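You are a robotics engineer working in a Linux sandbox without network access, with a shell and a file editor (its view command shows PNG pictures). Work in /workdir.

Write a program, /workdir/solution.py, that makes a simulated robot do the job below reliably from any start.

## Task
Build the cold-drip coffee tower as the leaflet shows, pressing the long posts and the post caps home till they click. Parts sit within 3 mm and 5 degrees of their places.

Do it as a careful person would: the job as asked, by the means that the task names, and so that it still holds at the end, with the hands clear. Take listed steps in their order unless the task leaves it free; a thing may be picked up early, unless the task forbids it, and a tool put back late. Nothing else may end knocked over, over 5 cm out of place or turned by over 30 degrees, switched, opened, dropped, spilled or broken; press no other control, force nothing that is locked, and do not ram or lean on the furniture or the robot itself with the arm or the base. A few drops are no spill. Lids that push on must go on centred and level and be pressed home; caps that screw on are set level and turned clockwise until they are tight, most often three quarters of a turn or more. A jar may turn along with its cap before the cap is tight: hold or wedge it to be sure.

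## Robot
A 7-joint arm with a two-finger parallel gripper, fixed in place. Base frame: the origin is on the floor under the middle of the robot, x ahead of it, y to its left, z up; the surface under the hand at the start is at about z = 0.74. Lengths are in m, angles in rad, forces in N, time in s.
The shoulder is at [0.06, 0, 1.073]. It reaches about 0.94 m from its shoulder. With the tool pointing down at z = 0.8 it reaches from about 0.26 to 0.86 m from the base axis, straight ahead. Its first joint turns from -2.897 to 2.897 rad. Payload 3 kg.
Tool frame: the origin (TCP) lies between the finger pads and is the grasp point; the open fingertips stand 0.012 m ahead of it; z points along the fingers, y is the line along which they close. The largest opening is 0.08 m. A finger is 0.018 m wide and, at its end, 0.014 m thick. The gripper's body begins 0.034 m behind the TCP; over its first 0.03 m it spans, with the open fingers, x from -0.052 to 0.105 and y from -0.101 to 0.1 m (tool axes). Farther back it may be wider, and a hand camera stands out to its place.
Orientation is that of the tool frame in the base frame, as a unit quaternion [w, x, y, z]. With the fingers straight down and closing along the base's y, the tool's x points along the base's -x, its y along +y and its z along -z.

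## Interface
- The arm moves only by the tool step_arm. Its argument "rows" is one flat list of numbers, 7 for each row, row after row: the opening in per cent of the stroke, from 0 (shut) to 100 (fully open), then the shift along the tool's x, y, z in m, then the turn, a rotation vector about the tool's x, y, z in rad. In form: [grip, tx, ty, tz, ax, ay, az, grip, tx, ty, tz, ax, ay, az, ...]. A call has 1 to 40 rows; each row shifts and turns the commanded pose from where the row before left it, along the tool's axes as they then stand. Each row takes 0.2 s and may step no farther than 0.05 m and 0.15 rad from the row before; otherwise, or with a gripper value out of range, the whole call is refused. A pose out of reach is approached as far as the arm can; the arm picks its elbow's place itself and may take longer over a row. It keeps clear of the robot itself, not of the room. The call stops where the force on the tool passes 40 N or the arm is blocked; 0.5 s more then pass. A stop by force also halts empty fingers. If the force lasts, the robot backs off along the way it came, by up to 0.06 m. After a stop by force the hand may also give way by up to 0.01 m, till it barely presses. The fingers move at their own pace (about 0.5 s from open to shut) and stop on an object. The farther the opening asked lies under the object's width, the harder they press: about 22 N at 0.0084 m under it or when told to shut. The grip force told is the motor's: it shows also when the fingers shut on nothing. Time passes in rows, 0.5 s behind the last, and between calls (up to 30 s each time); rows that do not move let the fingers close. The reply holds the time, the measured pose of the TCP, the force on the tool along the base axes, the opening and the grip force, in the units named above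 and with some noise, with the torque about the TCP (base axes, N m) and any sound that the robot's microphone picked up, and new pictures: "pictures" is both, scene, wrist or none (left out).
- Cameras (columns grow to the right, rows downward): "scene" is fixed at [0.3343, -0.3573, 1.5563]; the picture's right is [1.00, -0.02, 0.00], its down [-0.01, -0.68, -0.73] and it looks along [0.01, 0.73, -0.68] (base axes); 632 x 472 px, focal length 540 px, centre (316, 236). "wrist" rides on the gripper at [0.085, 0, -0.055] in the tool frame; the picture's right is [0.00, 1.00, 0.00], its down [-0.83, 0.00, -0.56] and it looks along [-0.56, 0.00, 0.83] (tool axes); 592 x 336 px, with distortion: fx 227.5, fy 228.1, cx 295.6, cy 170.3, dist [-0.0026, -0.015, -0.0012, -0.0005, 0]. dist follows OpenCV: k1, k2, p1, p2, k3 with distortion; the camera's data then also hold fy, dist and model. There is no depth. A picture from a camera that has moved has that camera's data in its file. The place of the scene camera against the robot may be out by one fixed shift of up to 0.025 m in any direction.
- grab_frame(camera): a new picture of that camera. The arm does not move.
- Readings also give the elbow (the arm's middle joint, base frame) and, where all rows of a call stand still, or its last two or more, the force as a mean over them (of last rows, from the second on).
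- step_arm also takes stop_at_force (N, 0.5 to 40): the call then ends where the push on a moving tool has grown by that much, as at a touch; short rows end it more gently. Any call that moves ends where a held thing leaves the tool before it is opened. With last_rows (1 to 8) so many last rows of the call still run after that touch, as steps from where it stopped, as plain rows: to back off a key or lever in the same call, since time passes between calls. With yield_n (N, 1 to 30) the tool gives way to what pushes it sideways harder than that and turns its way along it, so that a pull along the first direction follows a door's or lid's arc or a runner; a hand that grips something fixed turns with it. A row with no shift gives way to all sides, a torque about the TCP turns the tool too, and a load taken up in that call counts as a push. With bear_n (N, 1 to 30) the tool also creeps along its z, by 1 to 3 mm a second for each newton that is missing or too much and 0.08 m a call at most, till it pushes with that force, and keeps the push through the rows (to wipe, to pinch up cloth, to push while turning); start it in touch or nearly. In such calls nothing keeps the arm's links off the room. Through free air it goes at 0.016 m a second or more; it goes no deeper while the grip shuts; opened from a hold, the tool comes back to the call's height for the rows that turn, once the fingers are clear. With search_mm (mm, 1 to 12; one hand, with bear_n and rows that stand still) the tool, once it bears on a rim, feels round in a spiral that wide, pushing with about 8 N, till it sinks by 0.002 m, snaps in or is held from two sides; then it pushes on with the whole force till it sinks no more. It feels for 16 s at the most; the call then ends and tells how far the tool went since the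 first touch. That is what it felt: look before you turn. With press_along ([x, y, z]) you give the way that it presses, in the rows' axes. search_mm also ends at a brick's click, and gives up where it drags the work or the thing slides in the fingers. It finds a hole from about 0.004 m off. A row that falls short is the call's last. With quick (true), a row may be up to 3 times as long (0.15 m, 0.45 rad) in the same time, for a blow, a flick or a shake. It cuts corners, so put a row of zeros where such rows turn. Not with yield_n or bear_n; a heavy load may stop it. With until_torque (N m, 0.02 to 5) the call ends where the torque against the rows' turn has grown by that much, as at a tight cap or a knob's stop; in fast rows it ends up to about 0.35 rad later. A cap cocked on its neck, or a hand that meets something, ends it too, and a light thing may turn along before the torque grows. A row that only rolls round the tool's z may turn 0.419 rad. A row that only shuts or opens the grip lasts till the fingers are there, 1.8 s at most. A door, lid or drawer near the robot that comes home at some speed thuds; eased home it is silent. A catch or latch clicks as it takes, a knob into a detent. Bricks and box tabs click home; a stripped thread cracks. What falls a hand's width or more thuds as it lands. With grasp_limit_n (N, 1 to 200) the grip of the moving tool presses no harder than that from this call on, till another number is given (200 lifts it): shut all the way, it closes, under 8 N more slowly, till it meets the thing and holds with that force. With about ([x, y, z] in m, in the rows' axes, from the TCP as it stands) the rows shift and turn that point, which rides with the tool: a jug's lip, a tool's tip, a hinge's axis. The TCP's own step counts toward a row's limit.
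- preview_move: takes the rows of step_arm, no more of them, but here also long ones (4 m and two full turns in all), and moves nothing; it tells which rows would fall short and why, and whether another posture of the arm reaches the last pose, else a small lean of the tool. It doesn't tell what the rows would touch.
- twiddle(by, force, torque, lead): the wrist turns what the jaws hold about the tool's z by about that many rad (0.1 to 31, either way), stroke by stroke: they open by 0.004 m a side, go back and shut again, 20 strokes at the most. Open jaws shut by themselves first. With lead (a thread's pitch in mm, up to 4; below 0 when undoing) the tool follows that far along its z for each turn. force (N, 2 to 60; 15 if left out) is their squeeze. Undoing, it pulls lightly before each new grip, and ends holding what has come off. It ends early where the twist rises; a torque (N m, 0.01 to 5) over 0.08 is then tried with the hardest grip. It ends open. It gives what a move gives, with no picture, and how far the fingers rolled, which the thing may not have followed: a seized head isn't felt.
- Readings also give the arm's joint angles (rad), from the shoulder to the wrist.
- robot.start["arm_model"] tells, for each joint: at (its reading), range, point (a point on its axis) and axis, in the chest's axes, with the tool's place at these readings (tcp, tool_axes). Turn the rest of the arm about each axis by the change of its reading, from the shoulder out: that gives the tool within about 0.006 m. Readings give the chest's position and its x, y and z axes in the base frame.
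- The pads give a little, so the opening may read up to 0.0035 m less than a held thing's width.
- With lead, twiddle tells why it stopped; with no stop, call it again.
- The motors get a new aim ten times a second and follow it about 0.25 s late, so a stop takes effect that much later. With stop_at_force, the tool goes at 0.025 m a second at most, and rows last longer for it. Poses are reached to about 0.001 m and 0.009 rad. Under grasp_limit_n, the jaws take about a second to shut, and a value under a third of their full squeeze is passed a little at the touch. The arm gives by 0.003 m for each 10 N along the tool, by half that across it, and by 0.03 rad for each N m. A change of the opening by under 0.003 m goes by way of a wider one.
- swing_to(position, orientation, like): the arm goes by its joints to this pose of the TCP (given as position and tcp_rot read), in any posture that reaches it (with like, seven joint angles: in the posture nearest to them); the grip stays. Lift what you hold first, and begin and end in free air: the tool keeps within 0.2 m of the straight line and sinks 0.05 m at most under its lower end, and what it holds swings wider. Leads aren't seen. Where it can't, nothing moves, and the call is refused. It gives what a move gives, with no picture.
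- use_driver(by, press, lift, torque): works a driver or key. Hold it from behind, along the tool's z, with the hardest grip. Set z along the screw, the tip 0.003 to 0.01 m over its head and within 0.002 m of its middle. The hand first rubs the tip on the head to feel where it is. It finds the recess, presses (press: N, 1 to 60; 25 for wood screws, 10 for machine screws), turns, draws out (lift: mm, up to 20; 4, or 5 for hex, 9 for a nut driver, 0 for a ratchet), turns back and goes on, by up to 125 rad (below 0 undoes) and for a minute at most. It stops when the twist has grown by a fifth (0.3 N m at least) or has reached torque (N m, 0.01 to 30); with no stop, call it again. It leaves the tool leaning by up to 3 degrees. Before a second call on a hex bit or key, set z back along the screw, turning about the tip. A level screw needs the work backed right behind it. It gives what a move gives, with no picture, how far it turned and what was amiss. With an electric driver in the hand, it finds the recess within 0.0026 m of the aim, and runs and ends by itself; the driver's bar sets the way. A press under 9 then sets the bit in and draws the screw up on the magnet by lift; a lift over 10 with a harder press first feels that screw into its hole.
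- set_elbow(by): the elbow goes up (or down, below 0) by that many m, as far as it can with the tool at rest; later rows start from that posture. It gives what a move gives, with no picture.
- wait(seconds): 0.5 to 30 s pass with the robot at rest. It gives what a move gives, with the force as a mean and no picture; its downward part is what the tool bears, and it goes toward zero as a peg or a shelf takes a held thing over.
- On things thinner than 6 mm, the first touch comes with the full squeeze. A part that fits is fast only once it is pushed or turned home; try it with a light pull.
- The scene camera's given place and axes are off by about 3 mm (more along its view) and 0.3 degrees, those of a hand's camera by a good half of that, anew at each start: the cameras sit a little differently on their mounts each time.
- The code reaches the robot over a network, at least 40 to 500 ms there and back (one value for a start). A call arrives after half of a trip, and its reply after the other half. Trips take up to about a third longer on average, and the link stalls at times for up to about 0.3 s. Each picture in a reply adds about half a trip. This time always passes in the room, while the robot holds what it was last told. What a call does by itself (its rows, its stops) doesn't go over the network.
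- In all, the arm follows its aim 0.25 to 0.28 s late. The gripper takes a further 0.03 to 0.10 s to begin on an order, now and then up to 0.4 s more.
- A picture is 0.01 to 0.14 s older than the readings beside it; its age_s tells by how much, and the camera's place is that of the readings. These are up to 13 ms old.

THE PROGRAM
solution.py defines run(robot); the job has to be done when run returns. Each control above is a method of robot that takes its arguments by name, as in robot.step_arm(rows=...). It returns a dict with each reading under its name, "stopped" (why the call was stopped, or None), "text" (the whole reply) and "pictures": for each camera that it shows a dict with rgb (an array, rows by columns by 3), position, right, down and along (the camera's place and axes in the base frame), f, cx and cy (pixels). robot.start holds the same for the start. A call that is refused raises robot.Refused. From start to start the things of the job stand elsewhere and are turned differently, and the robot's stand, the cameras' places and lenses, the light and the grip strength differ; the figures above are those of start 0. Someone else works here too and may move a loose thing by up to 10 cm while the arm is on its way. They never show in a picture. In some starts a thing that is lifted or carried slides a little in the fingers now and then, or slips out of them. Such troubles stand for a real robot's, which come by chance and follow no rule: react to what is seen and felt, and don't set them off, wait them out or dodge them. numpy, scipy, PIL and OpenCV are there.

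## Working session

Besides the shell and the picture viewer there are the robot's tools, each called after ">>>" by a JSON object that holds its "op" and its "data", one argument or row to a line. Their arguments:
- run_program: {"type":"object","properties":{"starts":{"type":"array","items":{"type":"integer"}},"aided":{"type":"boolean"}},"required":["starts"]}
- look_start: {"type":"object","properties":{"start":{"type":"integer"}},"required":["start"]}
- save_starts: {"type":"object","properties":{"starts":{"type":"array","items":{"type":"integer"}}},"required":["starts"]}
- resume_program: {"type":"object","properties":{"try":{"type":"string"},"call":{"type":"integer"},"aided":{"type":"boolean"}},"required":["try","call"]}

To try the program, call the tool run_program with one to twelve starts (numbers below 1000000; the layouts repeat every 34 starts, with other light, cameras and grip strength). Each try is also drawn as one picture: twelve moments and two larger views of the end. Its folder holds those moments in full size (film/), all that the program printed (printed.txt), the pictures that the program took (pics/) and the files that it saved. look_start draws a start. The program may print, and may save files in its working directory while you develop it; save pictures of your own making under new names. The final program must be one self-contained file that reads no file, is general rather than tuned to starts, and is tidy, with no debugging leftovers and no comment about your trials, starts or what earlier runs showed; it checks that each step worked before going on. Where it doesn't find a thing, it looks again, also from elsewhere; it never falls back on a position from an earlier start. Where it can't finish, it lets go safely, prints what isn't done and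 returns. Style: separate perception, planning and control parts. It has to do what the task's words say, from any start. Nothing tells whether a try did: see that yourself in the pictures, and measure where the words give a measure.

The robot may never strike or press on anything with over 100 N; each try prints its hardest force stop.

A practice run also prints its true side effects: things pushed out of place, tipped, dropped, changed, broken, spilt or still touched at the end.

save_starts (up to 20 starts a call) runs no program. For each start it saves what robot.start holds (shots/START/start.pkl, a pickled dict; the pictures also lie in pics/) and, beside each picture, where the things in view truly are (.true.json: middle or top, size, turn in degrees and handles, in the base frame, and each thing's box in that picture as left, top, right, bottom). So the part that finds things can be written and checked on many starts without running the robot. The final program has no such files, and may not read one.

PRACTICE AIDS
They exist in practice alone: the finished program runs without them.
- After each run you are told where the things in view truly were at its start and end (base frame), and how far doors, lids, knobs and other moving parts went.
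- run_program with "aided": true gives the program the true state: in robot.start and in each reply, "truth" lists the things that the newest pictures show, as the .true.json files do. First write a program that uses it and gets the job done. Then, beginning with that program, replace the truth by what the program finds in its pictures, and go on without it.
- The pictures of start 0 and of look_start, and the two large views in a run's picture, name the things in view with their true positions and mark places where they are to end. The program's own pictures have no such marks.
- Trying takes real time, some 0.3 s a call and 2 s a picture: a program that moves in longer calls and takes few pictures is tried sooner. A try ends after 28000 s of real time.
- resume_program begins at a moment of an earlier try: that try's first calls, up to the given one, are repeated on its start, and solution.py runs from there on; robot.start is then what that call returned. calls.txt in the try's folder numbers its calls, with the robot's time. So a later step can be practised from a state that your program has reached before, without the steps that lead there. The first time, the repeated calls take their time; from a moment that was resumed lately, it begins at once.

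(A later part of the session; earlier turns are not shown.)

```bash
cd /workdir; cat src/f_plan.py
```

```text
# ============================================================== planning

SHOULDER = np.array([0.06, 0.0, 1.073])
UPPER_ARM, FOREARM, LONGEST_REACH = 0.3266, 0.3928, 0.712
WRIST_TURN = (-100 * DEG, 195 * DEG)
FINGERTIP, FINGER_HALF_WIDTH = 12 * MM, 9 * MM
RING_GRIP = 56.2 * MM


def polar(radius, angle, z):
    return flat(SHOULDER) + radius * heading(angle) + z * UP


def azimuth(point):
    return float(np.arctan2(point[1] - SHOULDER[1], point[0] - SHOULDER[0]))


def outreach(point):
    return norm(flat(point - SHOULDER))


def attitude(tool):
    """The hand's yaw, counted from straight away from the shoulder, and its pitch."""
    yaw = np.arctan2(-tool.R[0, 1], tool.R[1, 1])
    middle = np.mean(WRIST_TURN)
    return middle + wrap(yaw - azimuth(tool.p) - middle), float(np.arcsin(tool.axis @ heading(yaw)))


def arm_joints(tool):
    """Where the wrist and the elbow are, with the elbow up."""
    behind = tool.p - 0.207 * tool.axis
    outward = unit(flat(behind - SHOULDER))
    wrist = behind - 0.088 * unit(outward - tool.axis * (outward @ tool.axis))
    span = min(norm(wrist - SHOULDER), LONGEST_REACH)
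    along = (UPPER_ARM ** 2 - FOREARM ** 2 + span ** 2) / (2 * span)
    line = unit(wrist - SHOULDER)
    return wrist, SHOULDER + along * line + np.sqrt(max(UPPER_ARM ** 2 - along ** 2, 0)) * unit(UP - line * line[2])


def headroom(tool):
    """How far the arm can raise the tool from this pose; below zero if it has to be lower, or cannot be taken."""
    wrist, elbow = arm_joints(tool)
    bend = np.cross(unit(wrist - elbow), tool.axis) @ heading(azimuth(wrist) + np.pi / 2)
    across, up = outreach(wrist), wrist[2] - SHOULDER[2]
    if bend < -0.25 or across < 0.13 or across > LONGEST_REACH:
        return -1.0
    half = np.sqrt(LONGEST_REACH ** 2 - across ** 2)
    return half - up if up > -half else -1.0


def lattice(xs, ys, zs, radius=0):
    return np.array([(x, y, z, radius) for x in xs for y in ys for z in zs]) * MM


# The hand as balls (x, y, z, radius) in the tool's axes: body, black box, camera, bracket and last link.
HAND = np.vstack([lattice((-20, 0, 20), np.linspace(-101, 101, 19), (-34,)),
                  lattice((-24, 24), np.linspace(-101, 101, 9), (-65, -95)),
                  lattice((-52, -36), (-16, 0, 16), (-43, -78)),
                  lattice((72, 88, 105), (-12, 0, 12), (-47, -78)),
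                  lattice((50,), (0,), (-85,), 12),
                  lattice((0,), (0,), (-140, -175, -210, -245), 52)])


def fingers(opening):
    return np.vstack([lattice((-9, 9), side * (opening / MM / 2 + np.array(thickness)), (z,))
                      for side in (-1, 1) for z, thickness in ((12, (0, 14)), (-6, (17,)), (-22, (26,)))])


def carried(kind, grasp):
    """A held part as balls in the tool's axes. grasp is the part's pose in those axes."""
    rim = np.array([0 * UP] + [kind.radius * heading(angle) for angle in np.arange(16) * np.pi / 8])
    points = np.vstack([rim, rim[::2] + kind.height * UP, np.linspace(0, kind.height, 6)[:, None] * UP])
    return np.c_[grasp(points), np.zeros(len(points))]


def placed(balls, tool):
    return np.c_[tool(balls[:, :3]), balls[:, 3]]


def robot_balls(tool):
    """The hand, the wrist and the forearm as balls in the room."""
    wrist, elbow = arm_joints(tool)
    forearm, side = unit(elbow - wrist), heading(azimuth(wrist) + np.pi / 2)
    limb = [wrist + back * forearm + across * side for back in (0, 0.08, 0.16, 0.24) for across in (-0.07, 0, 0.07)]
    return np.vstack([placed(HAND, tool), np.c_[limb, np.full(len(limb), 0.06)]])


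def columns_of(parts):
    """Parts as upright columns (x, y, top, radius) that enclose them."""
    columns = [np.zeros((0, 4))]
    for part in parts:
        corners = part.kind.corners
        if part.pose.lean < 2 * DEG:
            rings = [(r, z) for r, z in corners if np.sum((corners[:, 0] >= r) & (corners[:, 1] >= z)) == 1]
        else:
            rings = [*corners, *((corners[:, 0].max(), z) for z in np.arange(0.02, part.kind.height - 0.02, 0.012))]
        columns.append([(*(part.pose(UP * z) + r * np.sin(part.pose.lean) * UP), r) for r, z in rings])
    return np.vstack(columns)


def obstacles(bench, without=None):
    """Everything on the table as columns."""
    columns = [columns_of([part for part in bench.parts if part is not without]), bench.clutter]
    if bench.rack:
        columns.append(np.c_[bench.rack(RACK_TOP[:, :3] * MM), RACK_TOP[:, 3] * MM])
    return np.vstack(columns)


def gaps(balls, columns):
    """For each ball and column: how far the ball's middle is beside the column, and how far above it."""
    beside = np.hypot(balls[:, :1] - columns[:, 0], balls[:, 1:2] - columns[:, 1]) - columns[:, 3]
    return beside.clip(0), balls[:, 2:3] - columns[:, 2]


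def clearances(balls, columns):
    beside, above = gaps(balls, columns)
    return (np.hypot(beside, above.clip(0)) - balls[:, 3:]).min(0)


def rise_needed(balls, columns, margin):
    beside, above = gaps(balls, columns)
    bulge = (balls[:, 3:] + margin) ** 2 - beside ** 2
    return float(np.max(np.where(bulge > 0, np.sqrt(bulge.clip(0)) - above, 0), initial=0))


def route(start, goal, columns, load):
    """Poses that lead up from start, over everything, and down to goal; None if the arm cannot go high enough.

    load is what hangs under the hand, as balls in the tool's axes.
    """
    (turn, pitch), (last_turn, last_pitch) = attitude(start), attitude(goal)
    count = int(max(norm(flat(goal.p - start.p)) / 0.025, abs(last_turn - turn) / 0.12, abs(last_pitch - pitch) / 0.1)) + 2
    for margin in (0.035, 0.02):
        for pull in (0.0, 0.05, 0.1, 0.2):
            poses = [start]
            for share in np.linspace(0, 1, count)[1:-1]:
                point = start.p + share * (goal.p - start.p)
                least = min(0.32, outreach(start.p), outreach(goal.p))
                radius = max(outreach(point) - pull * np.sin(np.pi * share), least)
                poses.append(Pose(polar(radius, azimuth(point), point[2]),
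                                  hand_down(azimuth(point) + turn + share * (last_turn - turn),
                                            pitch + share * (last_pitch - pitch))))
            poses.append(goal)
            lowest = np.array([pose.p[2] + rise_needed(np.vstack([robot_balls(pose), placed(load, pose)]), columns, margin)
                               for pose in poses])
            highest = np.array([pose.p[2] + headroom(pose) for pose in poses])
            heights = np.minimum(lowest.max(), highest)
            if np.all(heights >= ndimage.maximum_filter1d(lowest, 3) - 5 * MM):
                return [pose.shifted(UP * (z - pose.p[2])) for pose, z in zip(poses, heights)] + [goal]
    return None


@dataclass
class Grip:
    """How the hand stands when it holds a part. A shelf is held by its ring, on one side or the other."""
    yaw: float
    pitch: float
    side: int = 0

    @property
    def depth(self):
        """How far the fingers reach under the tool's origin."""
        return FINGERTIP * np.cos(self.pitch) + FINGER_HALF_WIDTH * abs(np.sin(self.pitch))

    def on(self, kind, pose):
        R = hand_down(self.yaw, self.pitch)
        lift = kind.hold * MM - FINGERTIP * R[:, 2] @ pose.axis + FINGER_HALF_WIDTH * abs(R[:, 0] @ pose.axis)
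        point = pose(lift * UP) + self.side * RING_GRIP * R[:, 1]
        return Pose(point + max(TABLE + 2 * MM + self.depth - point[2], 0) * UP, R)


YAWS = np.arange(36) * 10 * DEG
PITCHES = np.array([0, 10, -10, 20, -20, 27, -27, 34, -34, 42, -42]) * DEG
SLANTS, STEEPEST = np.arange(-180, 180, 4) * DEG, 66 * DEG
JAW_GAP, RELEASE_GAP, HOVER = 9 * MM, 4 * MM, 12 * MM


def grips_for(pose, slant, side):
    """The grips in which the fingers close level, and meet a part in this pose at that slant to its axis."""
    if np.sin(pose.lean) < np.sin(UPRIGHT):
        options = [(pose.yaw + yaw, slant - np.pi * (pose.axis[2] < 0)) for yaw in YAWS]
    else:
        toward = np.arctan2(pose.axis[1], pose.axis[0])
        options = [(toward, slant - pose.lean), (toward + np.pi, slant + pose.lean)]
    return [Grip(yaw, wrap(pitch), side) for yaw, pitch in options if abs(wrap(pitch)) < STEEPEST]


def pitch_cost(grip):
    return (grip.pitch / (20 * DEG)) ** 2


def grip_cost(part, grip, others, opening, rise, shunned=()):
    """How awkward and how tight a grip on a part is; infinite if it cannot be had.

    The hand has to be able to rise that far from it, and then far enough to take the part over its neighbours.
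    shunned are poses of the tool at which something went wrong before.
    """
    tool = grip.on(part.kind, part.pose)
    turn, room = attitude(tool)[0], headroom(tool)
    if room < rise or not WRIST_TURN[0] <= turn <= WRIST_TURN[1]:
        return np.inf
    body, tips = robot_balls(tool), placed(fingers(opening), tool.shifted(5 * MM * UP))
    beside_part = placed(body, part.pose.inverse())
    beside_part[:, 2] = np.where(beside_part[:, 2] < 0, part.kind.height - beside_part[:, 2], beside_part[:, 2])
    clear = np.concatenate([np.minimum(clearances(body, others), clearances(tips, others)),
                            clearances(beside_part, columns_of([Part(part.kind, Pose())])),
                            [(body[:, 2] - body[:, 3]).min() - TABLE]]) - 10 * MM * min(abs(grip.pitch), 0.4)
    load = placed(carried(part.kind, tool.inverse() @ part.pose), tool)
    if clear.min() < 2 * MM or room < rise_needed(np.vstack([body, load]), others, 0.02):
        return np.inf
    tight = 8 * np.sort(np.exp(-clear / (7 * MM)))[-5:].sum()
    stretched = np.exp((norm(arm_joints(tool)[0] - SHOULDER) - LONGEST_REACH) / 0.01)
    tried = sum(6 * np.exp(-(norm(pose.p - tool.p) / 0.06) ** 2 - (norm(pose.R - tool.R) / 0.6) ** 2) for pose in shunned)
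    return tight + stretched + tried + (turn / np.pi) ** 2 + pitch_cost(grip)


@dataclass
class Transfer:
    """A part, where it is to go, the grips at both ends, and the tool's way between them."""
    part: Part
    goal: Pose
    take: Grip
    put: Grip
    cost: float
    path: list


def transfers(part, goal, bench):
    """The ways to move a part to a goal, the best first: one for each slant of the fingers to the part."""
    kind, columns = part.kind, obstacles(bench, part)
    ends = [(end, columns[np.hypot(*(columns[:, :2] - end.pose.p[:2]).T) < 0.45], kind.width * MM + 2 * gap, rise)
            for end, gap, rise in ((part, JAW_GAP, 0.04), (Part(kind, goal), RELEASE_GAP, kind.entry * MM + HOVER))]
    level = part.upright and goal.lean < UPRIGHT
    choices = [(grips_for(part.pose, slant, side), grips_for(goal, slant, side))
               for slant in (PITCHES if level else SLANTS) for side in ((-1, 1) if kind is SHELF else (0,))]
    choices = [(min(map(pitch_cost, takes)) + min(map(pitch_cost, puts)), takes, puts) for takes, puts in choices if takes and puts]
    found = []
    for least, takes, puts in sorted(choices, key=lambda choice: choice[0]):
        while found and found[0].cost < least + 1:
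            yield found.pop(0)
        costs = np.add.outer(*([grip_cost(end, grip, near, opening, rise, bench.shunned) for grip in grips]
                               for grips, (end, near, opening, rise) in zip((takes, puts), ends)))
        if kind is SHELF and level:
            costs[np.subtract.outer(range(len(takes)), range(len(puts))) % (len(YAWS) // 3) > 0] = np.inf
        i, j = np.unravel_index(np.argmin(costs), costs.shape)
        if np.isfinite(costs[i, j]):
            start = takes[i].on(kind, part.pose)
            path = route(start, puts[j].on(kind, goal), columns, carried(kind, start.inverse() @ part.pose))
            if path:
                found.append(Transfer(part, goal, takes[i], puts[j], costs[i, j], [start, *path]))
                found.sort(key=lambda way: way.cost)
    yield from found


def ways_to_fit(step, bench):
    """The ways to do a step. Parts near the tower go first, since it hinders the hand more as it grows."""
    parts = [part for part in bench.loose if part.kind is step.kind and (part.upright or step.kind is not SHELF)]
    for part in sorted(parts, key=lambda part: (not part.upright, norm(part.pose.p - bench.tower[0].pose.p))):
        for seat in sorted(seats(step, bench.tower), key=lambda pose: -outreach(pose.p)):
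            yield from transfers(part, seat.shifted(step.drop * MM * UP), bench)


def stranded(bench):
    """The standing parts that the hand could not bring to the tower from where they are when their turn comes."""
    future, found = copy(bench), []
    for step in steps_left(bench.tower):
        way = next(ways_to_fit(step, future), None)
        part = way.part if way else next((part for part in future.loose if part.kind is step.kind), None)
        if part and part.upright and not way:
            found.append(part)
        future.loose = [other for other in future.loose if other is not part]
        future.tower = future.tower + [Part(step.kind, seats(step, future.tower)[0])]
    return found


def free_spots(part, radius, bench):
    """Clear places within easy reach, the best first. They lie between places where parts stood, so on the table."""
    columns = obstacles(bench, part)
    spots = [a + share * (b - a) for a in bench.spots for b in bench.spots for share in (0.2, 0.35, 0.5)]
    room = gaps(np.c_[spots, np.zeros(len(spots))], columns)[0].min(1) - radius
    merit = [min(free, 0.06) - 0.2 * abs(outreach(spot) - 0.52) + min(norm(spot - bench.tower[0].pose.p), 0.28)
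             if free > 0.015 else -1 for spot, free in zip(spots, room)]
    best = []
    for i in np.argsort(merit)[::-1]:
        if merit[i] > 0 and len(best) < 5 and all(norm(spots[i] - spot) > 0.04 for spot in best):
            best.append(spots[i])
    return best


def ways_aside(part, bench):
    """The ways to stand a part in a clear place. One that has fallen over may also be laid where it is easy to get at."""
    kind = part.kind
    if kind not in (LONG_POST, NEEDLE):
        for spot in free_spots(part, kind.radius, bench):
            yield from transfers(part, standing(spot, part.pose.yaw), bench)
    if not part.upright and kind is not SHELF:
        for spot in free_spots(part, max(kind.radius, 0.4 * kind.height), bench):
            outward = heading(azimuth(spot))
            yield from transfers(part, pointing(spot - kind.height / 2 * outward + kind.radius * UP, outward), bench)


def pressing_pose(part, bench):
    """A pose in which the shut fingertips rest on top of a part, or None."""
    top = Part(replace(part.kind, hold=part.kind.height / MM), part.pose)
    grips = [Grip(yaw, pitch) for pitch in PITCHES for yaw in YAWS[::2]]
    columns = obstacles(bench, part)
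    costs = [grip_cost(top, grip, columns, 0.0, 0.01, bench.shunned) for grip in grips]
    tool = grips[np.argmin(costs)].on(top.kind, part.pose)
    return tool.shifted(-FINGERTIP * flat(tool.axis)) if np.isfinite(min(costs)) else None


def pillar_tops(tower):
    """The topmost part over each of the base's sockets, the one added last first."""
    pillars = [[part for part in tower[1:] if norm(flat(part.pose.p - socket)) < 0.02] for socket in tower[0].pose(SOCKETS * MM)]
    return sorted((pillar[-1] for pillar in pillars if pillar), key=tower.index, reverse=True)


def backdrop_shift(way, hover, tower):
    """Where to hold a part, from over its seat, so that both stand out in a picture."""
    if way.part.kind is LONG_POST:
        return flat(tower[0].pose.p - way.goal.p)
    return -2 * way.put.side * RING_GRIP * hover.R[:, 1]


def next_probe(misses):
    """Where an opening most likely is (along, across), given the offsets at which a part caught on its rim."""
    grid = np.dstack(np.meshgrid(*[np.arange(-16, 17) * 0.5 * MM] * 2))
    chance = np.exp(-0.5 * ((grid / [3 * MM, 2 * MM]) ** 2).sum(2))
    for miss in misses:
        chance *= 1 - 0.9 * np.exp(-(np.linalg.norm(grid - miss, axis=2) / (1.3 * MM)) ** 4)
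    return grid.reshape(-1, 2)[np.argmax(ndimage.gaussian_filter(chance, 1.5))]


def within_reach(pose):
    """The pose, or one nearer to the robot if the arm cannot stretch that far."""
    while headroom(pose) < 0 and outreach(pose.p) > 0.5:
        pose = pose.shifted(-0.01 * heading(azimuth(pose.p)))
    return pose


def survey_poses(base, turned=0.0):
    """Rows of places from which the hand camera sees the whole table round the base, the outer row last."""
    rows = [(0.33, -10, (-36, 0, 36)), (np.clip(outreach(base) - 0.1, 0.42, 0.55), 0, (45, 15, -15, -45)),
            (min(outreach(base) + 0.08, 0.72), 0, (-44, -22, 0, 22, 44))]
    return [[Pose(polar(radius, azimuth(base) + turn * DEG, TABLE + 0.32),
                  hand_down(azimuth(base) + turn * DEG + turned, pitch * DEG))
             for turn in turns] for radius, pitch, turns in rows]


def poses_round(point, height):
    """Three poses from which the hand camera sees a point, each from another side."""
    poses = []
    for turn in (20, -95, 135):
        yaw = azimuth(point) + turn * DEG
        spot = point - 0.03 * heading(yaw)
        poses.append(Pose(polar(max(outreach(spot), 0.3), azimuth(spot), TABLE + height), hand_down(azimuth(spot) + turn * DEG)))
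    return poses
```

```bash
cd /workdir; cat src/g_arm.py src/h_job.py
```

```text
# ============================================================== control

class Trouble(Exception):
    """A step did not work."""


class Dropped(Trouble):
    """The part has left the fingers."""


class Arm:
    """Moves the tool, and keeps track of what it was told and of what it felt and heard."""

    def __init__(self, robot):
        self.robot = robot
        self.clicks = 0     # joints heard to click home, less those heard to come loose
        self.note(robot.start)
        self.aim = self.tool
        self.jaws = STROKE

    def note(self, reply):
        self.reply = reply
        w, x, y, z = reply['tcp_rot']
        self.tool = Pose(reply['position'], Rotation.from_quat([x, y, z, w]).as_matrix())
        self.force = np.array(reply.get('mean force', reply['contact_force']))
        self.opening = reply['grip_width']
        for line in reply['text'].splitlines():
            if line.startswith('heard:'):
                self.clicks += line.count('snap') - line.count('pop')

    def rows(self, poses):
        rows = []
        for last, pose in zip([self.aim] + poses, poses):
            step = last.inverse() @ pose
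            rows += [100 * self.jaws / STROKE, *step.p, *turn_of(step.R)]
        return [float(number) for number in rows]

    def can_follow(self, poses):
        """Whether the arm's joints would let the tool go through the poses."""
        picked = np.unique(np.linspace(0, len(poses) - 1, 38).round().astype(int))
        try:
            return 'row' not in self.robot.preview_move(rows=self.rows([poses[i] for i in picked])).get('would fall short', '')
        except self.robot.Refused:
            return False

    def send(self, poses, **options):
        """One call with a row for each pose. Tells whether it ended at a touch that was asked for."""
        self.note(self.robot.step_arm(rows=self.rows(poses), **options))
        began, self.aim = self.aim, poses[-1]
        stopped = self.reply['stopped']
        if stopped and 'as was asked' in self.reply['text']:
            way = unit(self.aim.p - began.p)
            self.aim = Pose(began.p + way * (way @ (self.tool.p - began.p)), began.R)
            return True
        if stopped or 'out of reach' in self.reply['text']:
            self.aim = self.tool
            if 'left the tool' in self.reply['text']:
                raise Dropped('the part slipped out of the fingers')
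            raise Trouble(f'the arm was stopped ({stopped or "out of reach"})')
        return False

    def steps(self, poses, stride):
        steps = []
        for last, pose in zip([self.aim] + poses, poses):
            count = int(max(norm(pose.p - last.p) / stride, norm(turn_of(last.R.T @ pose.R)) / 0.14)) + 1
            steps += [between(last, pose, (k + 1) / count) for k in range(count)]
        return steps

    def move(self, *poses, stride=0.04, rest=0, **options):
        """Goes through the poses in free air."""
        steps = self.steps(list(poses), stride) + [poses[-1]] * rest
        while len(steps) > 40:
            self.send(steps[:30])
            steps = steps[30:]
        self.send(steps, **options)

    def feel(self, shift, force, stride=0.002):
        """Goes straight on, slowly, until the shift is made or the tool meets that force. Tells whether it did."""
        steps = self.steps([self.aim.shifted(shift)], stride) if norm(shift) > 0.5 * MM else []
        return any(self.send(steps[k:k + 40], stop_at_force=force) for k in range(0, len(steps), 40))

    def correct(self, pose, share=1.0):
        """Makes the move that the readings show to be left to a pose nearby, or a share of it."""
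        self.move(Pose(self.aim.p + share * (pose.p - self.tool.p),
                       rotation(share * turn_of(pose.R @ self.tool.R.T)) @ self.aim.R), stride=0.02, rest=1)

    def settle_at(self, pose, tolerance):
        for share in (1.0, 0.7, 0.6, 0.5):
            left = pose.p - self.tool.p
            if norm(left * [1, 1, 0.5]) < tolerance and norm(turn_of(pose.R @ self.tool.R.T)) < 0.008:
                break
            self.correct(pose, share)

    def set_jaws(self, opening):
        self.jaws = min(opening, STROKE)
        self.send([self.aim])

    def picture(self, *poses, stride=0.04):
        """What the hand camera shows once the tool has gone through the poses and come to rest."""
        self.move(*(poses or [self.aim]), stride=stride, rest=3 if poses else 0, pictures='wrist')
        return self.reply['pictures']['wrist']


# ============================================================== the job

LOOK_HEIGHT = 15 * MM
CLOSE_REACHES = (12, 8, 5, 3, 2, 1.5)
TOUCH, NUDGE = 3.5, 8
CLICK_FORCES, REFIT_FORCES = (14, 22, 30), (3.5, 8, 3.5, 14, 3.5, 22)
PROBES = (1, 4, 6, 8)   # how often a part is tried in its seat after each new look at it
SETBACKS = 14


class Builder:
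    def __init__(self, robot):
        self.arm, self.bench = Arm(robot), Bench()
        self.scene = View(robot.start['pictures']['scene'])
        self.correction = np.zeros(6)   # of the hand camera's place
        self.held = None                # the part in the fingers, its pose in the tool's axes
        self.way = None                 # the transfer for which it was taken
        self.changed = True             # whether parts have come to new places since the last look ahead

    # ---------------------------------------------------------- getting about

    def load(self):
        balls = fingers(self.arm.jaws if self.held is None else self.arm.opening)
        return balls if self.held is None else np.vstack([balls, carried(self.held.kind, self.held.pose)])

    def raised(self, pose, margin):
        """The pose, as much higher as it takes for the arm and its load to be clear of everything."""
        balls = np.vstack([robot_balls(pose), placed(self.load(), pose)])
        return pose.shifted(rise_needed(balls, obstacles(self.bench), margin) * UP)

    def route_to(self, goal):
        return route(self.arm.aim, goal, obstacles(self.bench), self.load())

    def travel(self, goal):
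        """Goes up, across and down to the goal, feeling its way on the last stretch."""
        poses = self.route_to(goal)
        if poses is None:
            raise Trouble('the arm has no clear way')
        self.arm.move(poses[0], *poses[:-1])
        if self.arm.feel(goal.p - self.arm.aim.p, 5, stride=0.005):
            raise Trouble('the hand met something on its way down')

    def choose(self, ways):
        """The first of the transfers that the arm can make from here, or None."""
        for way in ways:
            if max(abs(way.take.pitch), abs(way.put.pitch)) < 25 * DEG:
                return way
            approach = self.route_to(way.path[0])
            if approach and self.arm.can_follow(approach + way.path):
                return way
        return None

    # ---------------------------------------------------------- looking

    def view(self, *poses):
        view = View(self.arm.picture(*poses), self.arm.tool, self.arm.opening)
        view.camera = view.given.nudged(self.correction)
        return view

    def views_from(self, poses):
        """A view from each pose, or from over it, with the empty hand. Poses that it cannot get to are left out."""
        views = []
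        for pose in poses:
            way = self.route_to(self.raised(within_reach(pose), 0.04))
            if way:
                self.arm.move(way[0])
                self.arm.jaws = 4 * MM
                views.append(self.view(*way))
        return views

    def find_base(self):
        """Roughly where the base is: from the scene camera, or else by looking round."""
        guesses = Chart([self.scene], SHOULDER, 0.9).guesses(BASE, 1)
        ahead = azimuth(self.arm.tool.p)
        for turn in (0, -70, 70):
            if not guesses:
                views = self.views_from(survey_poses(polar(0.55, ahead + turn * DEG, TABLE))[0])
                guesses = Chart(views, SHOULDER, 0.9).guesses(BASE, 1)
        if not guesses:
            raise Trouble('the tower base is nowhere to be seen')
        return guesses[0][0]

    def survey(self):
        """Looks over the whole table, calibrates the hand camera on the base, and finds the parts."""
        middle = self.find_base()
        near, between_rows, far = survey_poses(middle)
        views = self.views_from(near + between_rows)
        twins = self.views_from([pose.nudged([0, shift, 0, 0, 0, 0]) for pose in far for shift in (-0.015, 0.015)])
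        views += twins[::2]
        seen = views
        for _ in range(3):
            middle = next((point for point, _ in Chart(seen, middle, 0.25).guesses(BASE, 1)), middle)
            seen = self.views_from(poses_round(middle, 0.24))
            base = with_sockets(seen, Part(BASE, standing(middle)))
            self.correction, base.pose, fit = calibrate(seen + best_views(views, base, 4), base)
            if fit.support > 0.6:
                break
        else:
            raise Trouble('the tower base could not be measured')
        for view in views + twins + seen:
            view.camera = view.given.nudged(self.correction)
        self.bench.tower = [base]
        self.bench.take_in(Chart(views + seen, middle, 0.7))
        self.bench.clutter = clutter_in(zip(twins[::2], twins[1::2]), self.bench.parts)
        self.search(views + seen)
        self.bench.clutter = clutter_in(zip(twins[::2], twins[1::2]), self.bench.parts)
        self.bench.spots = [flat(part.pose.p) + TABLE * UP for part in self.bench.parts]

    def search(self, views=()):
        """Looks over the whole table, from two sides if need be, for whatever is missing."""
        middle, views = self.bench.tower[0].pose.p, list(views)
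        for turned in (np.pi, 0.0):
            if self.bench.missing():
                views += self.views_from([pose for row in survey_poses(middle, turned) for pose in row])
                self.bench.take_in(Chart(views, middle, 0.7))

    def review(self, place):
        """Looks round a place where something went wrong, and finds the parts that are no longer where they were."""
        bench = self.bench
        views = self.views_from(poses_round(place, 0.26))
        if norm(flat(place - bench.tower[0].pose.p)) < 0.15 and not bench.follow_tower(views):
            views += self.views_from(poses_round(bench.tower[0].pose.p, 0.4))
            if not bench.follow_tower(views):
                raise Trouble('the tower is nowhere to be seen')
        bench.check(views, place)
        bench.take_in(Chart(views, place, 0.25))
        bench.take_in_astray(views)
        self.search()
        self.changed = True

    def measure_tower(self, view):
        """Follows the tower if the view shows it to have slid a little."""
        held = [Part(self.held.kind, view.tool @ self.held.pose)] if self.held else []
        motion, fit = locate([view], self.bench.tower, self.bench.loose + held, 2 * MM, 0.02, CLOSE_REACHES[1:])
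        if fit.count > 60:
            if fit.support < 0.4:
                raise Trouble('the tower is not where it was')
            self.bench.move_tower(motion)

    def measure_grasp(self, *poses):
        view = self.view(*poses)
        self.held.pose = locate_in_hand(view, self.held.kind, self.held.pose)
        return view

    # ---------------------------------------------------------- handling

    def take(self, way):
        """Looks at the part once more from just over it, grips it and lifts it."""
        part, kind, arm = way.part, way.part.kind, self.arm
        tool = way.take.on(kind, part.pose)
        over = (columns_of([part])[:, 2].max() + LOOK_HEIGHT + way.take.depth - tool.p[2]) * UP
        arm.jaws = kind.width * MM + 2 * JAW_GAP
        self.travel(tool.shifted(over))
        turns = kind is SHELF or not part.upright
        motion, fit = locate([self.view()], [part], self.bench.parts, 4 * MM, 0.03 * turns, CLOSE_REACHES)
        if fit.support < 0.45:
            raise Trouble(f'the {kind.name} is not where it was')
        part.pose = motion @ part.pose
        way.take.yaw += motion.yaw
        tool = way.take.on(kind, part.pose)
        arm.correct(tool.shifted(over))
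        if arm.feel(-over, TOUCH, stride=0.005):
            raise Trouble(f'the fingers met something over the {kind.name}')
        arm.settle_at(tool, 1.0 * MM)
        arm.set_jaws(0)
        if abs(arm.opening - (kind.width - 0.8) * MM) > 2.5 * MM:
            arm.set_jaws(kind.width * MM + 2 * JAW_GAP)
            raise Trouble(f'the fingers did not get hold of the {kind.name}')
        self.held, self.way = Part(kind, arm.tool.inverse() @ part.pose), way
        self.bench.remove(part)
        self.measure_grasp(*(arm.aim.shifted(rise * MM * UP) for rise in (4, 10, 18, 30)))

    def holding_at(self, goal, grip):
        """The tool's pose, near that grip, at which the held part is at the goal."""
        grasp, R = self.held.pose, hand_down(grip.yaw, grip.pitch)
        R = swing_between(R @ grasp.axis, goal.axis) @ R
        if self.held.kind is SHELF and self.way.part.upright:
            R = rotation(UP * wrap(goal.yaw - Pose(R=R @ grasp.R).yaw, 120 * DEG)) @ R
        return Pose(goal.p - R @ grasp.p, R)

    def lower_into(self, goal, grip, entry, beyond, probes, misses):
        """Lowers the held part to the goal, and tells whether it got there.

        Where it catches on a rim, the place is added to misses, and the part is lifted and tried a little to the side.
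        """
        arm, axes = self.arm, np.array([heading(grip.yaw), heading(grip.yaw + np.pi / 2)])

        def offset():
            return (arm.tool @ self.held.pose).p - goal.p

        for _ in range(probes):
            arm.settle_at(self.holding_at(goal, grip).shifted((entry + 3 * MM) * UP + next_probe(misses) @ axes), 0.6 * MM)
            for force, stride in ((TOUCH, 2 * MM), (NUDGE, 1 * MM)):
                arm.feel(-(offset()[2] + beyond) * UP, force, stride)
                if offset()[2] < 1.6 * MM:
                    return True
            misses.append(axes @ offset())
            arm.move(arm.aim.shifted((entry + 5 * MM - offset()[2]) * UP), stride=0.005, rest=2)
        return False

    def let_go(self):
        """Opens the fingers and draws them up off the part. Returns the part where it was left."""
        part, arm = Part(self.held.kind, self.arm.tool @ self.held.pose), self.arm
        self.held = None
        arm.set_jaws(part.kind.width * MM + 2 * RELEASE_GAP)
        rise = columns_of([part])[:, 2].max() + 0.025 - arm.aim.p[2]
        higher = np.clip(headroom(arm.aim), rise, rise + 0.035)
        arm.move(arm.aim.shifted(rise * UP), arm.aim.shifted(higher * UP), stride=0.01)
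        return part

    def set_down(self, goal, grip, slot=None):
        """Puts the held part on the table, or back in its slot of the rack."""
        entry = self.held.kind.entry * MM if slot else 0.0
        self.travel(self.holding_at(goal, grip).shifted((entry + HOVER) * UP))
        self.measure_grasp()
        if not slot:
            self.arm.correct(self.holding_at(goal, grip).shifted(HOVER * UP))
            self.arm.feel(-(HOVER + 4 * MM) * UP, TOUCH)
        elif not self.lower_into(goal, grip, entry, 4 * MM, sum(PROBES), []):
            raise Trouble(f'the {self.held.kind.name} does not go back into the rack')
        part = self.let_go()
        self.bench.add(Part(part.kind, goal if slot else Pose(flat(part.pose.p) + goal.p[2] * UP, goal.R), slot))

    def press(self, part, forces, clicks):
        """Presses on a part of the tower with the shut fingers, with each force in turn, until that many joints have clicked."""
        arm, tool = self.arm, pressing_pose(part, self.bench)
        if tool is not None:
            arm.jaws = 0
            self.travel(tool.shifted(8 * MM * UP))
            arm.settle_at(tool.shifted(5 * MM * UP), 1.0 * MM)
            for force in forces:
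                if arm.clicks < clicks:
                    arm.feel((tool.p[2] - arm.tool.p[2] - 14 * MM) * UP, force, stride=0.001)
            arm.move(tool.shifted(20 * MM * UP), stride=0.01)

    # ---------------------------------------------------------- the steps

    def line_up(self, step, way):
        """Measures the held part and the tower in one view, and brings the part over its seat. Returns that and the grip."""
        arm, over = self.arm, ((step.kind.entry - step.drop) * MM + HOVER) * UP
        hover = self.holding_at(way.goal, way.put).shifted(over)
        self.travel(self.raised(within_reach(hover.shifted(backdrop_shift(way, hover, self.bench.tower))), 0.02))
        self.measure_tower(self.measure_grasp())
        seat = min(seats(step, self.bench.tower), key=lambda pose: norm(pose.p - way.goal.p))
        grip = replace(way.put, yaw=way.put.yaw + seat.yaw - way.goal.yaw)
        hover = self.holding_at(seat.shifted(step.drop * MM * UP), grip).shifted(over)
        down = max(arm.tool.p[2] - hover.p[2], 0) * UP
        arm.correct(hover.shifted(down))
        if arm.feel(-down, TOUCH, stride=0.005):
            raise Trouble(f'the {step.kind.name} met something on its way down')
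        return seat, grip

    def fit(self, step, way):
        """Puts the held part into its seat, and looks whether it is there."""
        misses, entry = [], (step.kind.entry - step.drop) * MM
        for probes in PROBES:
            grasp = self.held.pose
            seat, grip = self.line_up(step, way)
            misses *= norm(grasp.p - self.held.pose.p) < 1.5 * MM
            if self.lower_into(seat.shifted(step.drop * MM * UP), grip, entry, 0.0 if step.drop else 4 * MM, probes, misses):
                break
        else:
            raise Trouble(f'the {step.kind.name} does not go in')
        part = Part(step.kind, standing(seat.p, self.let_go().pose.yaw))
        view = self.view()
        motion, fit = locate([view], [part], self.bench.parts, 1.5 * MM, 0.01 * (step.kind is SHELF))
        if fit.count > 20 and (fit.support < 0.5 or norm(motion(seat.p) - seat.p) > 3 * MM):
            raise Trouble(f'the {step.kind.name} does not sit right')
        self.bench.tower.append(part)
        self.measure_tower(view)
        part.pose = locate([view], [part], self.bench.parts, 1.5 * MM, 0.01 * (step.kind is SHELF))[0] @ part.pose

    def clicks_due(self):
        return sum(step.clicks for step in LEAFLET) - sum(step.clicks for step in steps_left(self.bench.tower))

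    def secure(self):
        """Presses on the pillars in turn, as long as a joint that should be home was last heard to be loose."""
        for force in REFIT_FORCES:
            for part in pillar_tops(self.bench.tower):
                if self.arm.clicks < self.clicks_due():
                    self.press(part, [force], self.clicks_due())

    def move_aside(self, part):
        """Takes a part to a clear place. Tells whether the hand could."""
        way = self.choose(ways_aside(part, self.bench))
        if way:
            self.take(way)
            self.set_down(way.goal, way.put)
            if not (part.upright and way.goal.lean < UPRIGHT):
                self.review(self.bench.loose[-1].middle)
        return way is not None

    def make_way(self, kind):
        """Moves a part of this kind to where the hand can bring it from, or else a part that stands near it."""
        wanted = [part for part in self.bench.loose if part.kind is kind]
        if not wanted:
            raise Trouble(f'the {kind.name} is nowhere to be seen')
        near = sorted(self.bench.loose, key=lambda part: min(norm(part.middle - other.middle) for other in wanted))
        if not any(self.move_aside(part) for part in near[:len(wanted) + 2]):
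            raise Trouble(f'the hand cannot get at the {kind.name}')

    def advance(self, step):
        """Does the step, or what has to be done before it."""
        if self.changed:
            for part in stranded(self.bench):
                self.move_aside(part)
            self.changed = False
        way = self.choose(ways_to_fit(step, self.bench))
        if way is None:
            return self.make_way(step.kind)
        self.take(way)
        self.arm.clicks = min(self.arm.clicks, self.clicks_due())
        clicks = self.arm.clicks + 1
        self.fit(step, way)
        if step.clicks and self.arm.clicks < clicks:
            self.press(self.bench.tower[-1], CLICK_FORCES, clicks)
        if step.clicks and not any(other is step for other in steps_left(self.bench.tower)):
            self.secure()

    def free_hand(self):
        """Puts back what is held, and lifts the hand clear."""
        arm = self.arm
        if self.held and arm.opening < (self.held.kind.width - 5) * MM:
            self.held = None
        if arm.feel(self.raised(arm.aim, HOVER).p - arm.aim.p, 12, stride=0.005) and self.held:
            self.let_go()
        if self.held:
            try:
                self.set_down(self.way.part.pose, self.way.take, self.way.part.slot)
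            except Trouble as trouble:
                if self.held and not isinstance(trouble, Dropped):
                    arm.feel((TABLE + 0.016 - arm.tool.p[2]) * UP, TOUCH, stride=0.005)
                    self.let_go()
                self.held = None

    def withdraw(self):
        """Takes the hand up and away from the tower."""
        angle = azimuth(self.bench.tower[0].pose.p) + 40 * DEG if self.bench.tower else azimuth(self.arm.tool.p)
        self.views_from([Pose(polar(0.35, angle, TABLE + 0.45), hand_down(angle))])

    def build(self):
        """Works through the leaflet. After a setback it looks at what has changed and goes on from there."""
        self.survey()
        place, setbacks = None, 0
        for _ in range(len(LEAFLET) + 2 * SETBACKS):
            try:
                if place is not None:
                    self.free_hand()
                    self.review(place)
                    place = None
                for step in steps_left(self.bench.tower)[:1]:
                    self.advance(step)
                if not steps_left(self.bench.tower):
                    return self.secure()
            except Trouble as trouble:
                print(f'Setback: {trouble}.')
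                place, setbacks = self.arm.tool.p if place is None else place, setbacks + 1
                self.bench.shunned.append(self.arm.tool)
                if setbacks == SETBACKS:
                    break

    def report(self):
        left = [step.kind.name for step in steps_left(self.bench.tower)]
        if left:
            print(f'Not done: these parts are not in the tower: {", ".join(left)}.')
        if self.arm.clicks < self.clicks_due():
            print('Not done: a post or a cap was not heard to click home.')
        elif not left:
            print('The tower is built.')


def run(robot):
    builder = Builder(robot)
    for stage in (builder.build, builder.free_hand, builder.withdraw):
        try:
            stage()
        except (Trouble, robot.Refused) as trouble:
            print(f'Stopped: {trouble}.')
    builder.report()
```

```bash
cd /workdir; cat dev/mk.sh dev/debug.py dev/ev.sh dev/ed.py dev/P.py dev/astray.py; sed -n 116,128p src/e_find.py; ls runs | tail -20; ls dev
```

```text
#!/bin/bash
cd /workdir; cat src/*.py dev/debug.py $@ > solution.py; python -c "import solution" && echo built


# ---- development logging
import pickle as _pk, sys as _sys, time as _time, traceback as _tb, functools as _ft
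np.set_printoptions(precision=1, suppress=True, linewidth=200)
_S = dict(n=0, calls=0, depth=0, b=None, log=None)
def _log(*a): print(*a, file=_S['log'])
def _wrap(owner, name, after):
    get = (lambda: owner[name]) if isinstance(owner, dict) else (lambda: getattr(owner, name))
    f = get()
    def g(*a, **k):
        r = f(*a, **k); after(r, *a, **k); return r
    owner.__setitem__(name, g) if isinstance(owner, dict) else setattr(owner, name, g)
def _before(owner, name, before):
    f = getattr(owner, name)
    def g(*a, **k):
        before(*a, **k); return f(*a, **k)
    setattr(owner, name, g)
def _mm(p): return (p - [0, 0, TABLE]) * 1e3
def _desc(p): return '%s %s lean %.0f to %.0f%s' % (p.kind.name, _mm(p.pose.p), p.pose.lean / DEG, np.arctan2(p.pose.axis[1], p.pose.axis[0]) / DEG, ' slot' * bool(p.slot))
def _state(b):
    P = lambda p: (p.kind.name, p.pose.p, p.pose.R, p.slot and p.slot[1:])
    return dict(tower=[P(p) for p in b.bench.tower], loose=[P(p) for p in b.bench.loose], held=b.held and P(b.held), clutter=b.bench.clutter, corr=b.correction,
                rack=b.bench.rack and (b.bench.rack.p, b.bench.rack.R), spots=b.bench.spots, slots=[(k.name, u, v) for k, u, v in b.bench.slots], clicks=b.arm.clicks)
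def _view(v, b, *a):
    p = dict(b.arm.reply['pictures']['wrist']); p['png'] = cv2.imencode('.png', p.pop('rgb'))[1]
    v.n = _S['n']; _S['n'] += 1
    _pk.dump(dict(p, tcp=b.arm.tool.p, R=b.arm.tool.R, w=b.arm.opening, state=_state(b), call=_S['calls'], truth=b.arm.reply.get('truth')), open(f'v{v.n:03d}.pkl', 'wb'))
_wrap(Builder, 'view', _view)
_note = Arm.note
def _n(self, reply):
    _note(self, reply); _S['calls'] += 1
    for l in reply['text'].splitlines():
        if l.startswith('heard:'): _log('      HEARD', l[6:], 'net', self.clicks, 'call', _S['calls'] - 1, 'F', self.force, 'z %.1f' % ((self.tool.p[2] - TABLE) * 1e3))
    if reply['stopped'] and 'as was asked' not in reply['text'] or 'out of reach' in reply['text']: _log('      STOP call', _S['calls'] - 1, [l for l in reply['text'].splitlines() if l.split(':')[0] not in ('t', 'tcp_rot', 'torque', 'elbow', 'chest position', 'chest axes')])
Arm.note = _n
def _loc(r, views, parts, *a, **k):
    if len(views) == 1: _log(f'    v{getattr(views[0], "n", -1)} locate', parts[0].kind.name if len(parts) == 1 else f'tower{len(parts)}', r[1].x * 1e3, 'sup %.2f n %d' % (r[1].support, r[1].count))
_wrap(globals(), 'locate', _loc)
_wrap(globals(), 'fit_in_hand', lambda r, v, kind, g, sp, *a: _log(f'    v{v.n} inhand', 'firm' if sp[2] < .001 else 'slid', r[1].x * 1e3, 'foot', (r[0].p - g.p) * 1e3, 'sup %.2f n %d w %.1f' % (r[1].support, r[1].count, v.opening * 1e3)))
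_wrap(globals(), 'find_astray', lambda r, views, kind, *a: _log('  ASTRAY', kind.name, 'views', [v.n for v in views], '->', r and _desc(r)))
def _corr(r, arm, pose, share=1.0): _S.setdefault('res', []).append('%.1f/%.0f' % (norm((pose.p - arm.tool.p) * [1, 1, .5]) * 1e3, norm(turn_of(pose.R @ arm.tool.R.T)) * 1e3))
_wrap(Arm, 'correct', _corr)
_wrap(Arm, 'settle_at', lambda *a: _log('    settle', *_S.pop('res', [])))
def _can(r, arm, poses): _log('    preview', r); _S['calls'] += 1
_wrap(Arm, 'can_follow', _can)
_wrap(globals(), 'calibrate', lambda r, *a: _log('calibrate', r[0] * 1e3, 'base', r[1].p * 1e3, 'sup %.2f' % r[2].support))
def _feel(r, arm, shift, force, *a, **k):
    b = _S['b']
    if r or (b.held and shift[2] < 0 and force != 5) or force > 5:
        _log('    feel %.0f mm %.1f N' % (shift[2] * 1e3, force), 'touch' if r else 'free', 'F', arm.force, 'w %.1f' % (arm.opening * 1e3), *(('foot', _mm((arm.tool @ b.held.pose).p)) if b.held else ('tip', _mm(arm.tool([0, 0, FINGERTIP])))))
_wrap(Arm, 'feel', _feel)
def _t(b, way):
    a, c = way.take.on(way.part.kind, way.part.pose), way.put.on(way.part.kind, way.goal)
    _log(f'TAKE {way.part.kind.name} call {_S["calls"] - 1} t {b.arm.reply["t"]:.0f} at', _mm(way.part.pose.p), 'lean %.0f pitch %.0f->%.0f turn %.0f->%.0f side %d cost %.1f goal' % (way.part.pose.lean / DEG, way.take.pitch / DEG, way.put.pitch / DEG, attitude(a)[0] / DEG, attitude(c)[0] / DEG, way.take.side, way.cost), _mm(way.goal.p), 'lean %.0f' % (way.goal.lean / DEG))
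_before(Builder, 'take', _t)
_wrap(Bench, 'take_in', lambda r, bench, chart, *a, **k: _log('  take_in', len(chart.views), 'views; missing', [k.name for k in bench.missing()]))
_wrap(Bench, 'check', lambda r, bench, views, place: _log('  CHECK views', [v.n for v in views], 'at', _mm(place), 'missing', [k.name for k in bench.missing()]))
_wrap(Bench, 'follow_tower', lambda r, bench, views: _log('  follow_tower', r, _mm(bench.tower[0].pose.p)))
_wrap(Bench, 'add', lambda r, bench, part: _log('  ADD', _desc(part)))
_ti = Trouble.__init__
def _tinit(self, *a):
    _ti(self, *a); _log('  TROUBLE', a, 'call', _S['calls'] - 1)
Trouble.__init__ = _tinit
_before(Builder, 'press', lambda b, part, forces, clicks: _log('  PRESS', part.kind.name, _mm(part.pose(UP * part.kind.height)), forces))
_wrap(Builder, '__init__', lambda r, b, robot: _S.update(b=b))
_run = run
def run(robot):
    _S['log'] = open('log.txt', 'w', buffering=1); t = _time.process_time()
    try: _run(robot)
    except Exception: _log(_tb.format_exc()); print('EXCEPTION')
    finally:
        b = _S['b']; _pk.dump(_state(b), open('state_end.pkl', 'wb')); _log('END cpu %.0f s, t %.0f, calls %d, tower %d, clicks %d' % (_time.process_time() - t, b.arm.reply['t'], _S['calls'], len(b.bench.tower), b.arm.clicks))
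#!/bin/bash
for d in /workdir/runs/$1*; do echo -n "$(basename $d): "; awk '/^TAKE/{printf " |%s", substr($2,1,2) substr($3,1,2); if ($0 !~ /pitch -?0->-?0 /) {s=$0; sub(/.*pitch /,"",s); sub(/ .*/,"",s); printf "(%s)", s}} /HEARD/{printf " %s", toupper($2)} /PRESS/{printf " p"} /8.0 N touch.*foot/{printf " x"} /TROUBLE/{s=$0; sub(/.*\(.the /,"",s); sub(/.,\).*/,"",s); printf " <%s>", s} /Error/{printf " ERROR %s", $0} /^END/{printf " %s", $0}' $d/log.txt; echo; done
def sub(f, a, b, n=1):
    f='/workdir/src/'+f; s=open(f).read(); assert s.count(a)>=1, (f,a); open(f,'w').write(s.replace(a,b) if n==0 else s.replace(a,b,n))
def between(f, a, z, b):
    f='/workdir/src/'+f; s=open(f).read(); i=s.index(a); j=s.index(z,i) if z else len(s); open(f,'w').write(s[:i]+b+s[j:])
import pickle,sys,os
_src=''.join(open('/workdir/src/'+f).read() for f in sorted(os.listdir('/workdir/src')) if f.endswith('.py'))
exec(compile(_src,'all','exec'))
def load(f):
    c=pickle.load(open(f,'rb'))
    return View(c,Pose(c['tcp'],c['R']),c.get('w',.08)) if 'dist' in c else View(c)
def draw(view,traces,sc=3,pad=25,gam=.75):
    px=np.vstack([t.pixels for t in traces]); lo=np.maximum(px.min(0)-pad,0).astype(int); hi=(px.max(0)+pad).astype(int)
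    im=np.clip((view.rgb/255)**gam*270,0,255).astype('uint8')[lo[1]:hi[1],lo[0]:hi[0],::-1]
    im=cv2.resize(im,None,fx=sc,fy=sc,interpolation=cv2.INTER_CUBIC)
    for t in traces:
        for i,p in enumerate(t.pixels):
            ok=t.found is None or (t.strength[i]>FAINT_EDGE and norm(t.found[i]-p)<1)
            cv2.circle(im,tuple(np.round(((p-lo+.5)*sc-.5)*16).astype(int)),16,(0,255,0) if ok else (0,0,255),-1,cv2.LINE_AA,4)
    return im
def tile(ims,cols,out='/workdir/view/a.png',maxw=1800):
    h=max(i.shape[0] for i in ims);w=max(i.shape[1] for i in ims)
    ims=[cv2.copyMakeBorder(i,0,h-i.shape[0],0,w-i.shape[1],0) for i in ims]
    while len(ims)%cols: ims.append(ims[0]*0)
    m=np.vstack([np.hstack(ims[i:i+cols]) for i in range(0,len(ims),cols)])
    if m.shape[1]>maxw: m=cv2.resize(m,None,fx=maxw/m.shape[1],fy=maxw/m.shape[1],interpolation=cv2.INTER_AREA)
    cv2.imwrite(out,m)
np.set_printoptions(precision=2,suppress=True,linewidth=170)
import json
KN={k.name:k for k in KINDS}
def truth(s):
    T={}
    for f in ('scene','wrist'):
        for t in json.load(open(f'/workdir/shots/{s%34}/pics/000_{f}.true.json'))['things']:
            L=T.setdefault(t['name'],[]); P=standing([*t['centre'][:2],t['foot_top_z'][0]],t['yaw']*DEG)
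            if all(norm(P.p-Q.p)>.005 for Q in L): L.append(P)
    return T
def fulltruth(s):
    T=truth(s); src=T.get('short post') or []
    yaw=(src or T['valve needle'])[0].yaw
    R=standing([0,0,0],yaw)
    if 'valve needle' in T: o=flat(T['valve needle'][0].p)-R([.109,0,0])
    else:
        m=sorted(src,key=lambda P:P.p@heading(yaw)); o=flat(m[1].p) if len(m)==3 else None
    if o is not None:
        f=lambda u,v,z:standing(o+R([u*MM,v*MM,0])+UP*z,yaw)
        T['short post']=[f(u,0,.758) for u in(-56,0,56)]; T['long post']=[f(u,56,.745) for u in(-38,22,82)]; T['valve needle']=[f(109,0,.744)]
    return T
def loadv(run,n):
    c=pickle.load(open(f'/workdir/runs/{run}/v{n:03d}.pkl','rb')); c['rgb']=cv2.imdecode(c['png'],1)
    v=View(c,Pose(c['tcp'],c['R']),c['w']); st=c['state']; v.camera=v.given.nudged(st['corr'])
    P=lambda n,p,R,s: Part(KN[n],Pose(p,R),s and (KN[n],*s))
    v.tower=[P(*x) for x in st['tower']]; v.loose=[P(*x) for x in st['loose']]; v.held=st['held'] and P(*st['held']); v.state=st
    return v
def bgr(v): return v.rgb[...,::-1].astype('uint8').copy()
exec(open('/workdir/dev/P.py').read())
import time,re
def one(run,ns,kind=None,half=.25):
    V=[loadv(run,n) for n in ns]; v=V[-1]
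    B=Bench(); B.tower,B.loose=v.tower,v.loose
    out=[]
    for k in ([KN[kind]] if kind else B.missing()):
        mid=np.mean([x.tool.p for x in V],0); t=time.time()
        G=stray_guesses(V,k,B.parts,mid,half,max(p.middle[2] for p in B.tower)+.12); t1=time.time()
        p=find_astray(V,k,B.parts,G); t2=time.time()
        if p:
            q,f=locate_freely(V,p,B.parts,1e-5,1e-5,(1.5,))
            r=np.argmin([norm(g.p-p.pose.p)+norm(g(UP*k.height)-p.pose(UP*k.height)) for g in G])
            print(run,ns,k.name,'mid',(p.middle-[0,0,TABLE])*1e3,'lean %.0f to %.0f sup %.2f n %d; guess %d of %d, %.1f+%.1f s'%(p.pose.lean/DEG,np.arctan2(*p.pose.axis[1::-1])/DEG,f.support,f.count,r,len(G),t1-t,t2-t1))
            out+=[cv2.resize(im,None,fx=300/max(im.shape),fy=300/max(im.shape)) for im in [draw(x,[tr],3,15) for x,tr in zip(V,f.traces) if len(tr.pixels)>3]][:3]
        else: print(run,ns,k.name,'NONE',len(G),'%.1f+%.1f s'%(t1-t,t2-t1))
    return out
if __name__=='__main__':
    ims=[]
    for a in sys.argv[1:]:
        run,ns=a.split(':'); ims+=one(run,[int(n) for n in ns.split(',')])
    if ims: tile(ims,6)
    widths = [np.arctan2(np.hypot(other.kind.radius, other.kind.height / 2), 0.8 * norm(middle))
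              for other, middle in zip([part, *others], middles)]
    return [(other.kind.lathes, to_camera @ other.pose) for other, middle, width in zip(others, middles[1:], widths[1:])
            if other is not part and unit(middle) @ unit(middles[0]) > np.cos(width + widths[0])]


def locate(views, parts, others=(), spread=4 * MM, swivel=0.0, reaches=(6, 4, 3, 2, 1.5)):
    """Shifts and turns the parts together, level, until they match the views. Returns that motion and the fit."""
    pivot = standing(np.mean([part.pose.p for part in parts], 0))

    def motion(x):
        return pivot.nudged([x[0], x[1], 0, 0, 0, x[2]]) @ pivot.inverse()

024_start6
025_start1
025_start13
025_start16
025_start20
025_start22
025_start4
025_start6
025_start9
026_start1
026_start13
026_start20
027_start39
027_start41
027_start42
027_start46
027_start47
027_start49
027_start59
027_start65
P.py
astray.py
cal.py
cal2.py
cal3.py
col.py
debug.py
det.py
ed.py
ev.sh
inh.py
lay.py
lay2.py
lean.py
lib0.py
lib1.py
lib2.py
m1.py
main_survey.py
meas.py
mk.sh
mont.py
nd.py
ov.py
ov2.py
plan.py
prof.py
resume.py
shape.py
shape2.py
show.py
t.py
```

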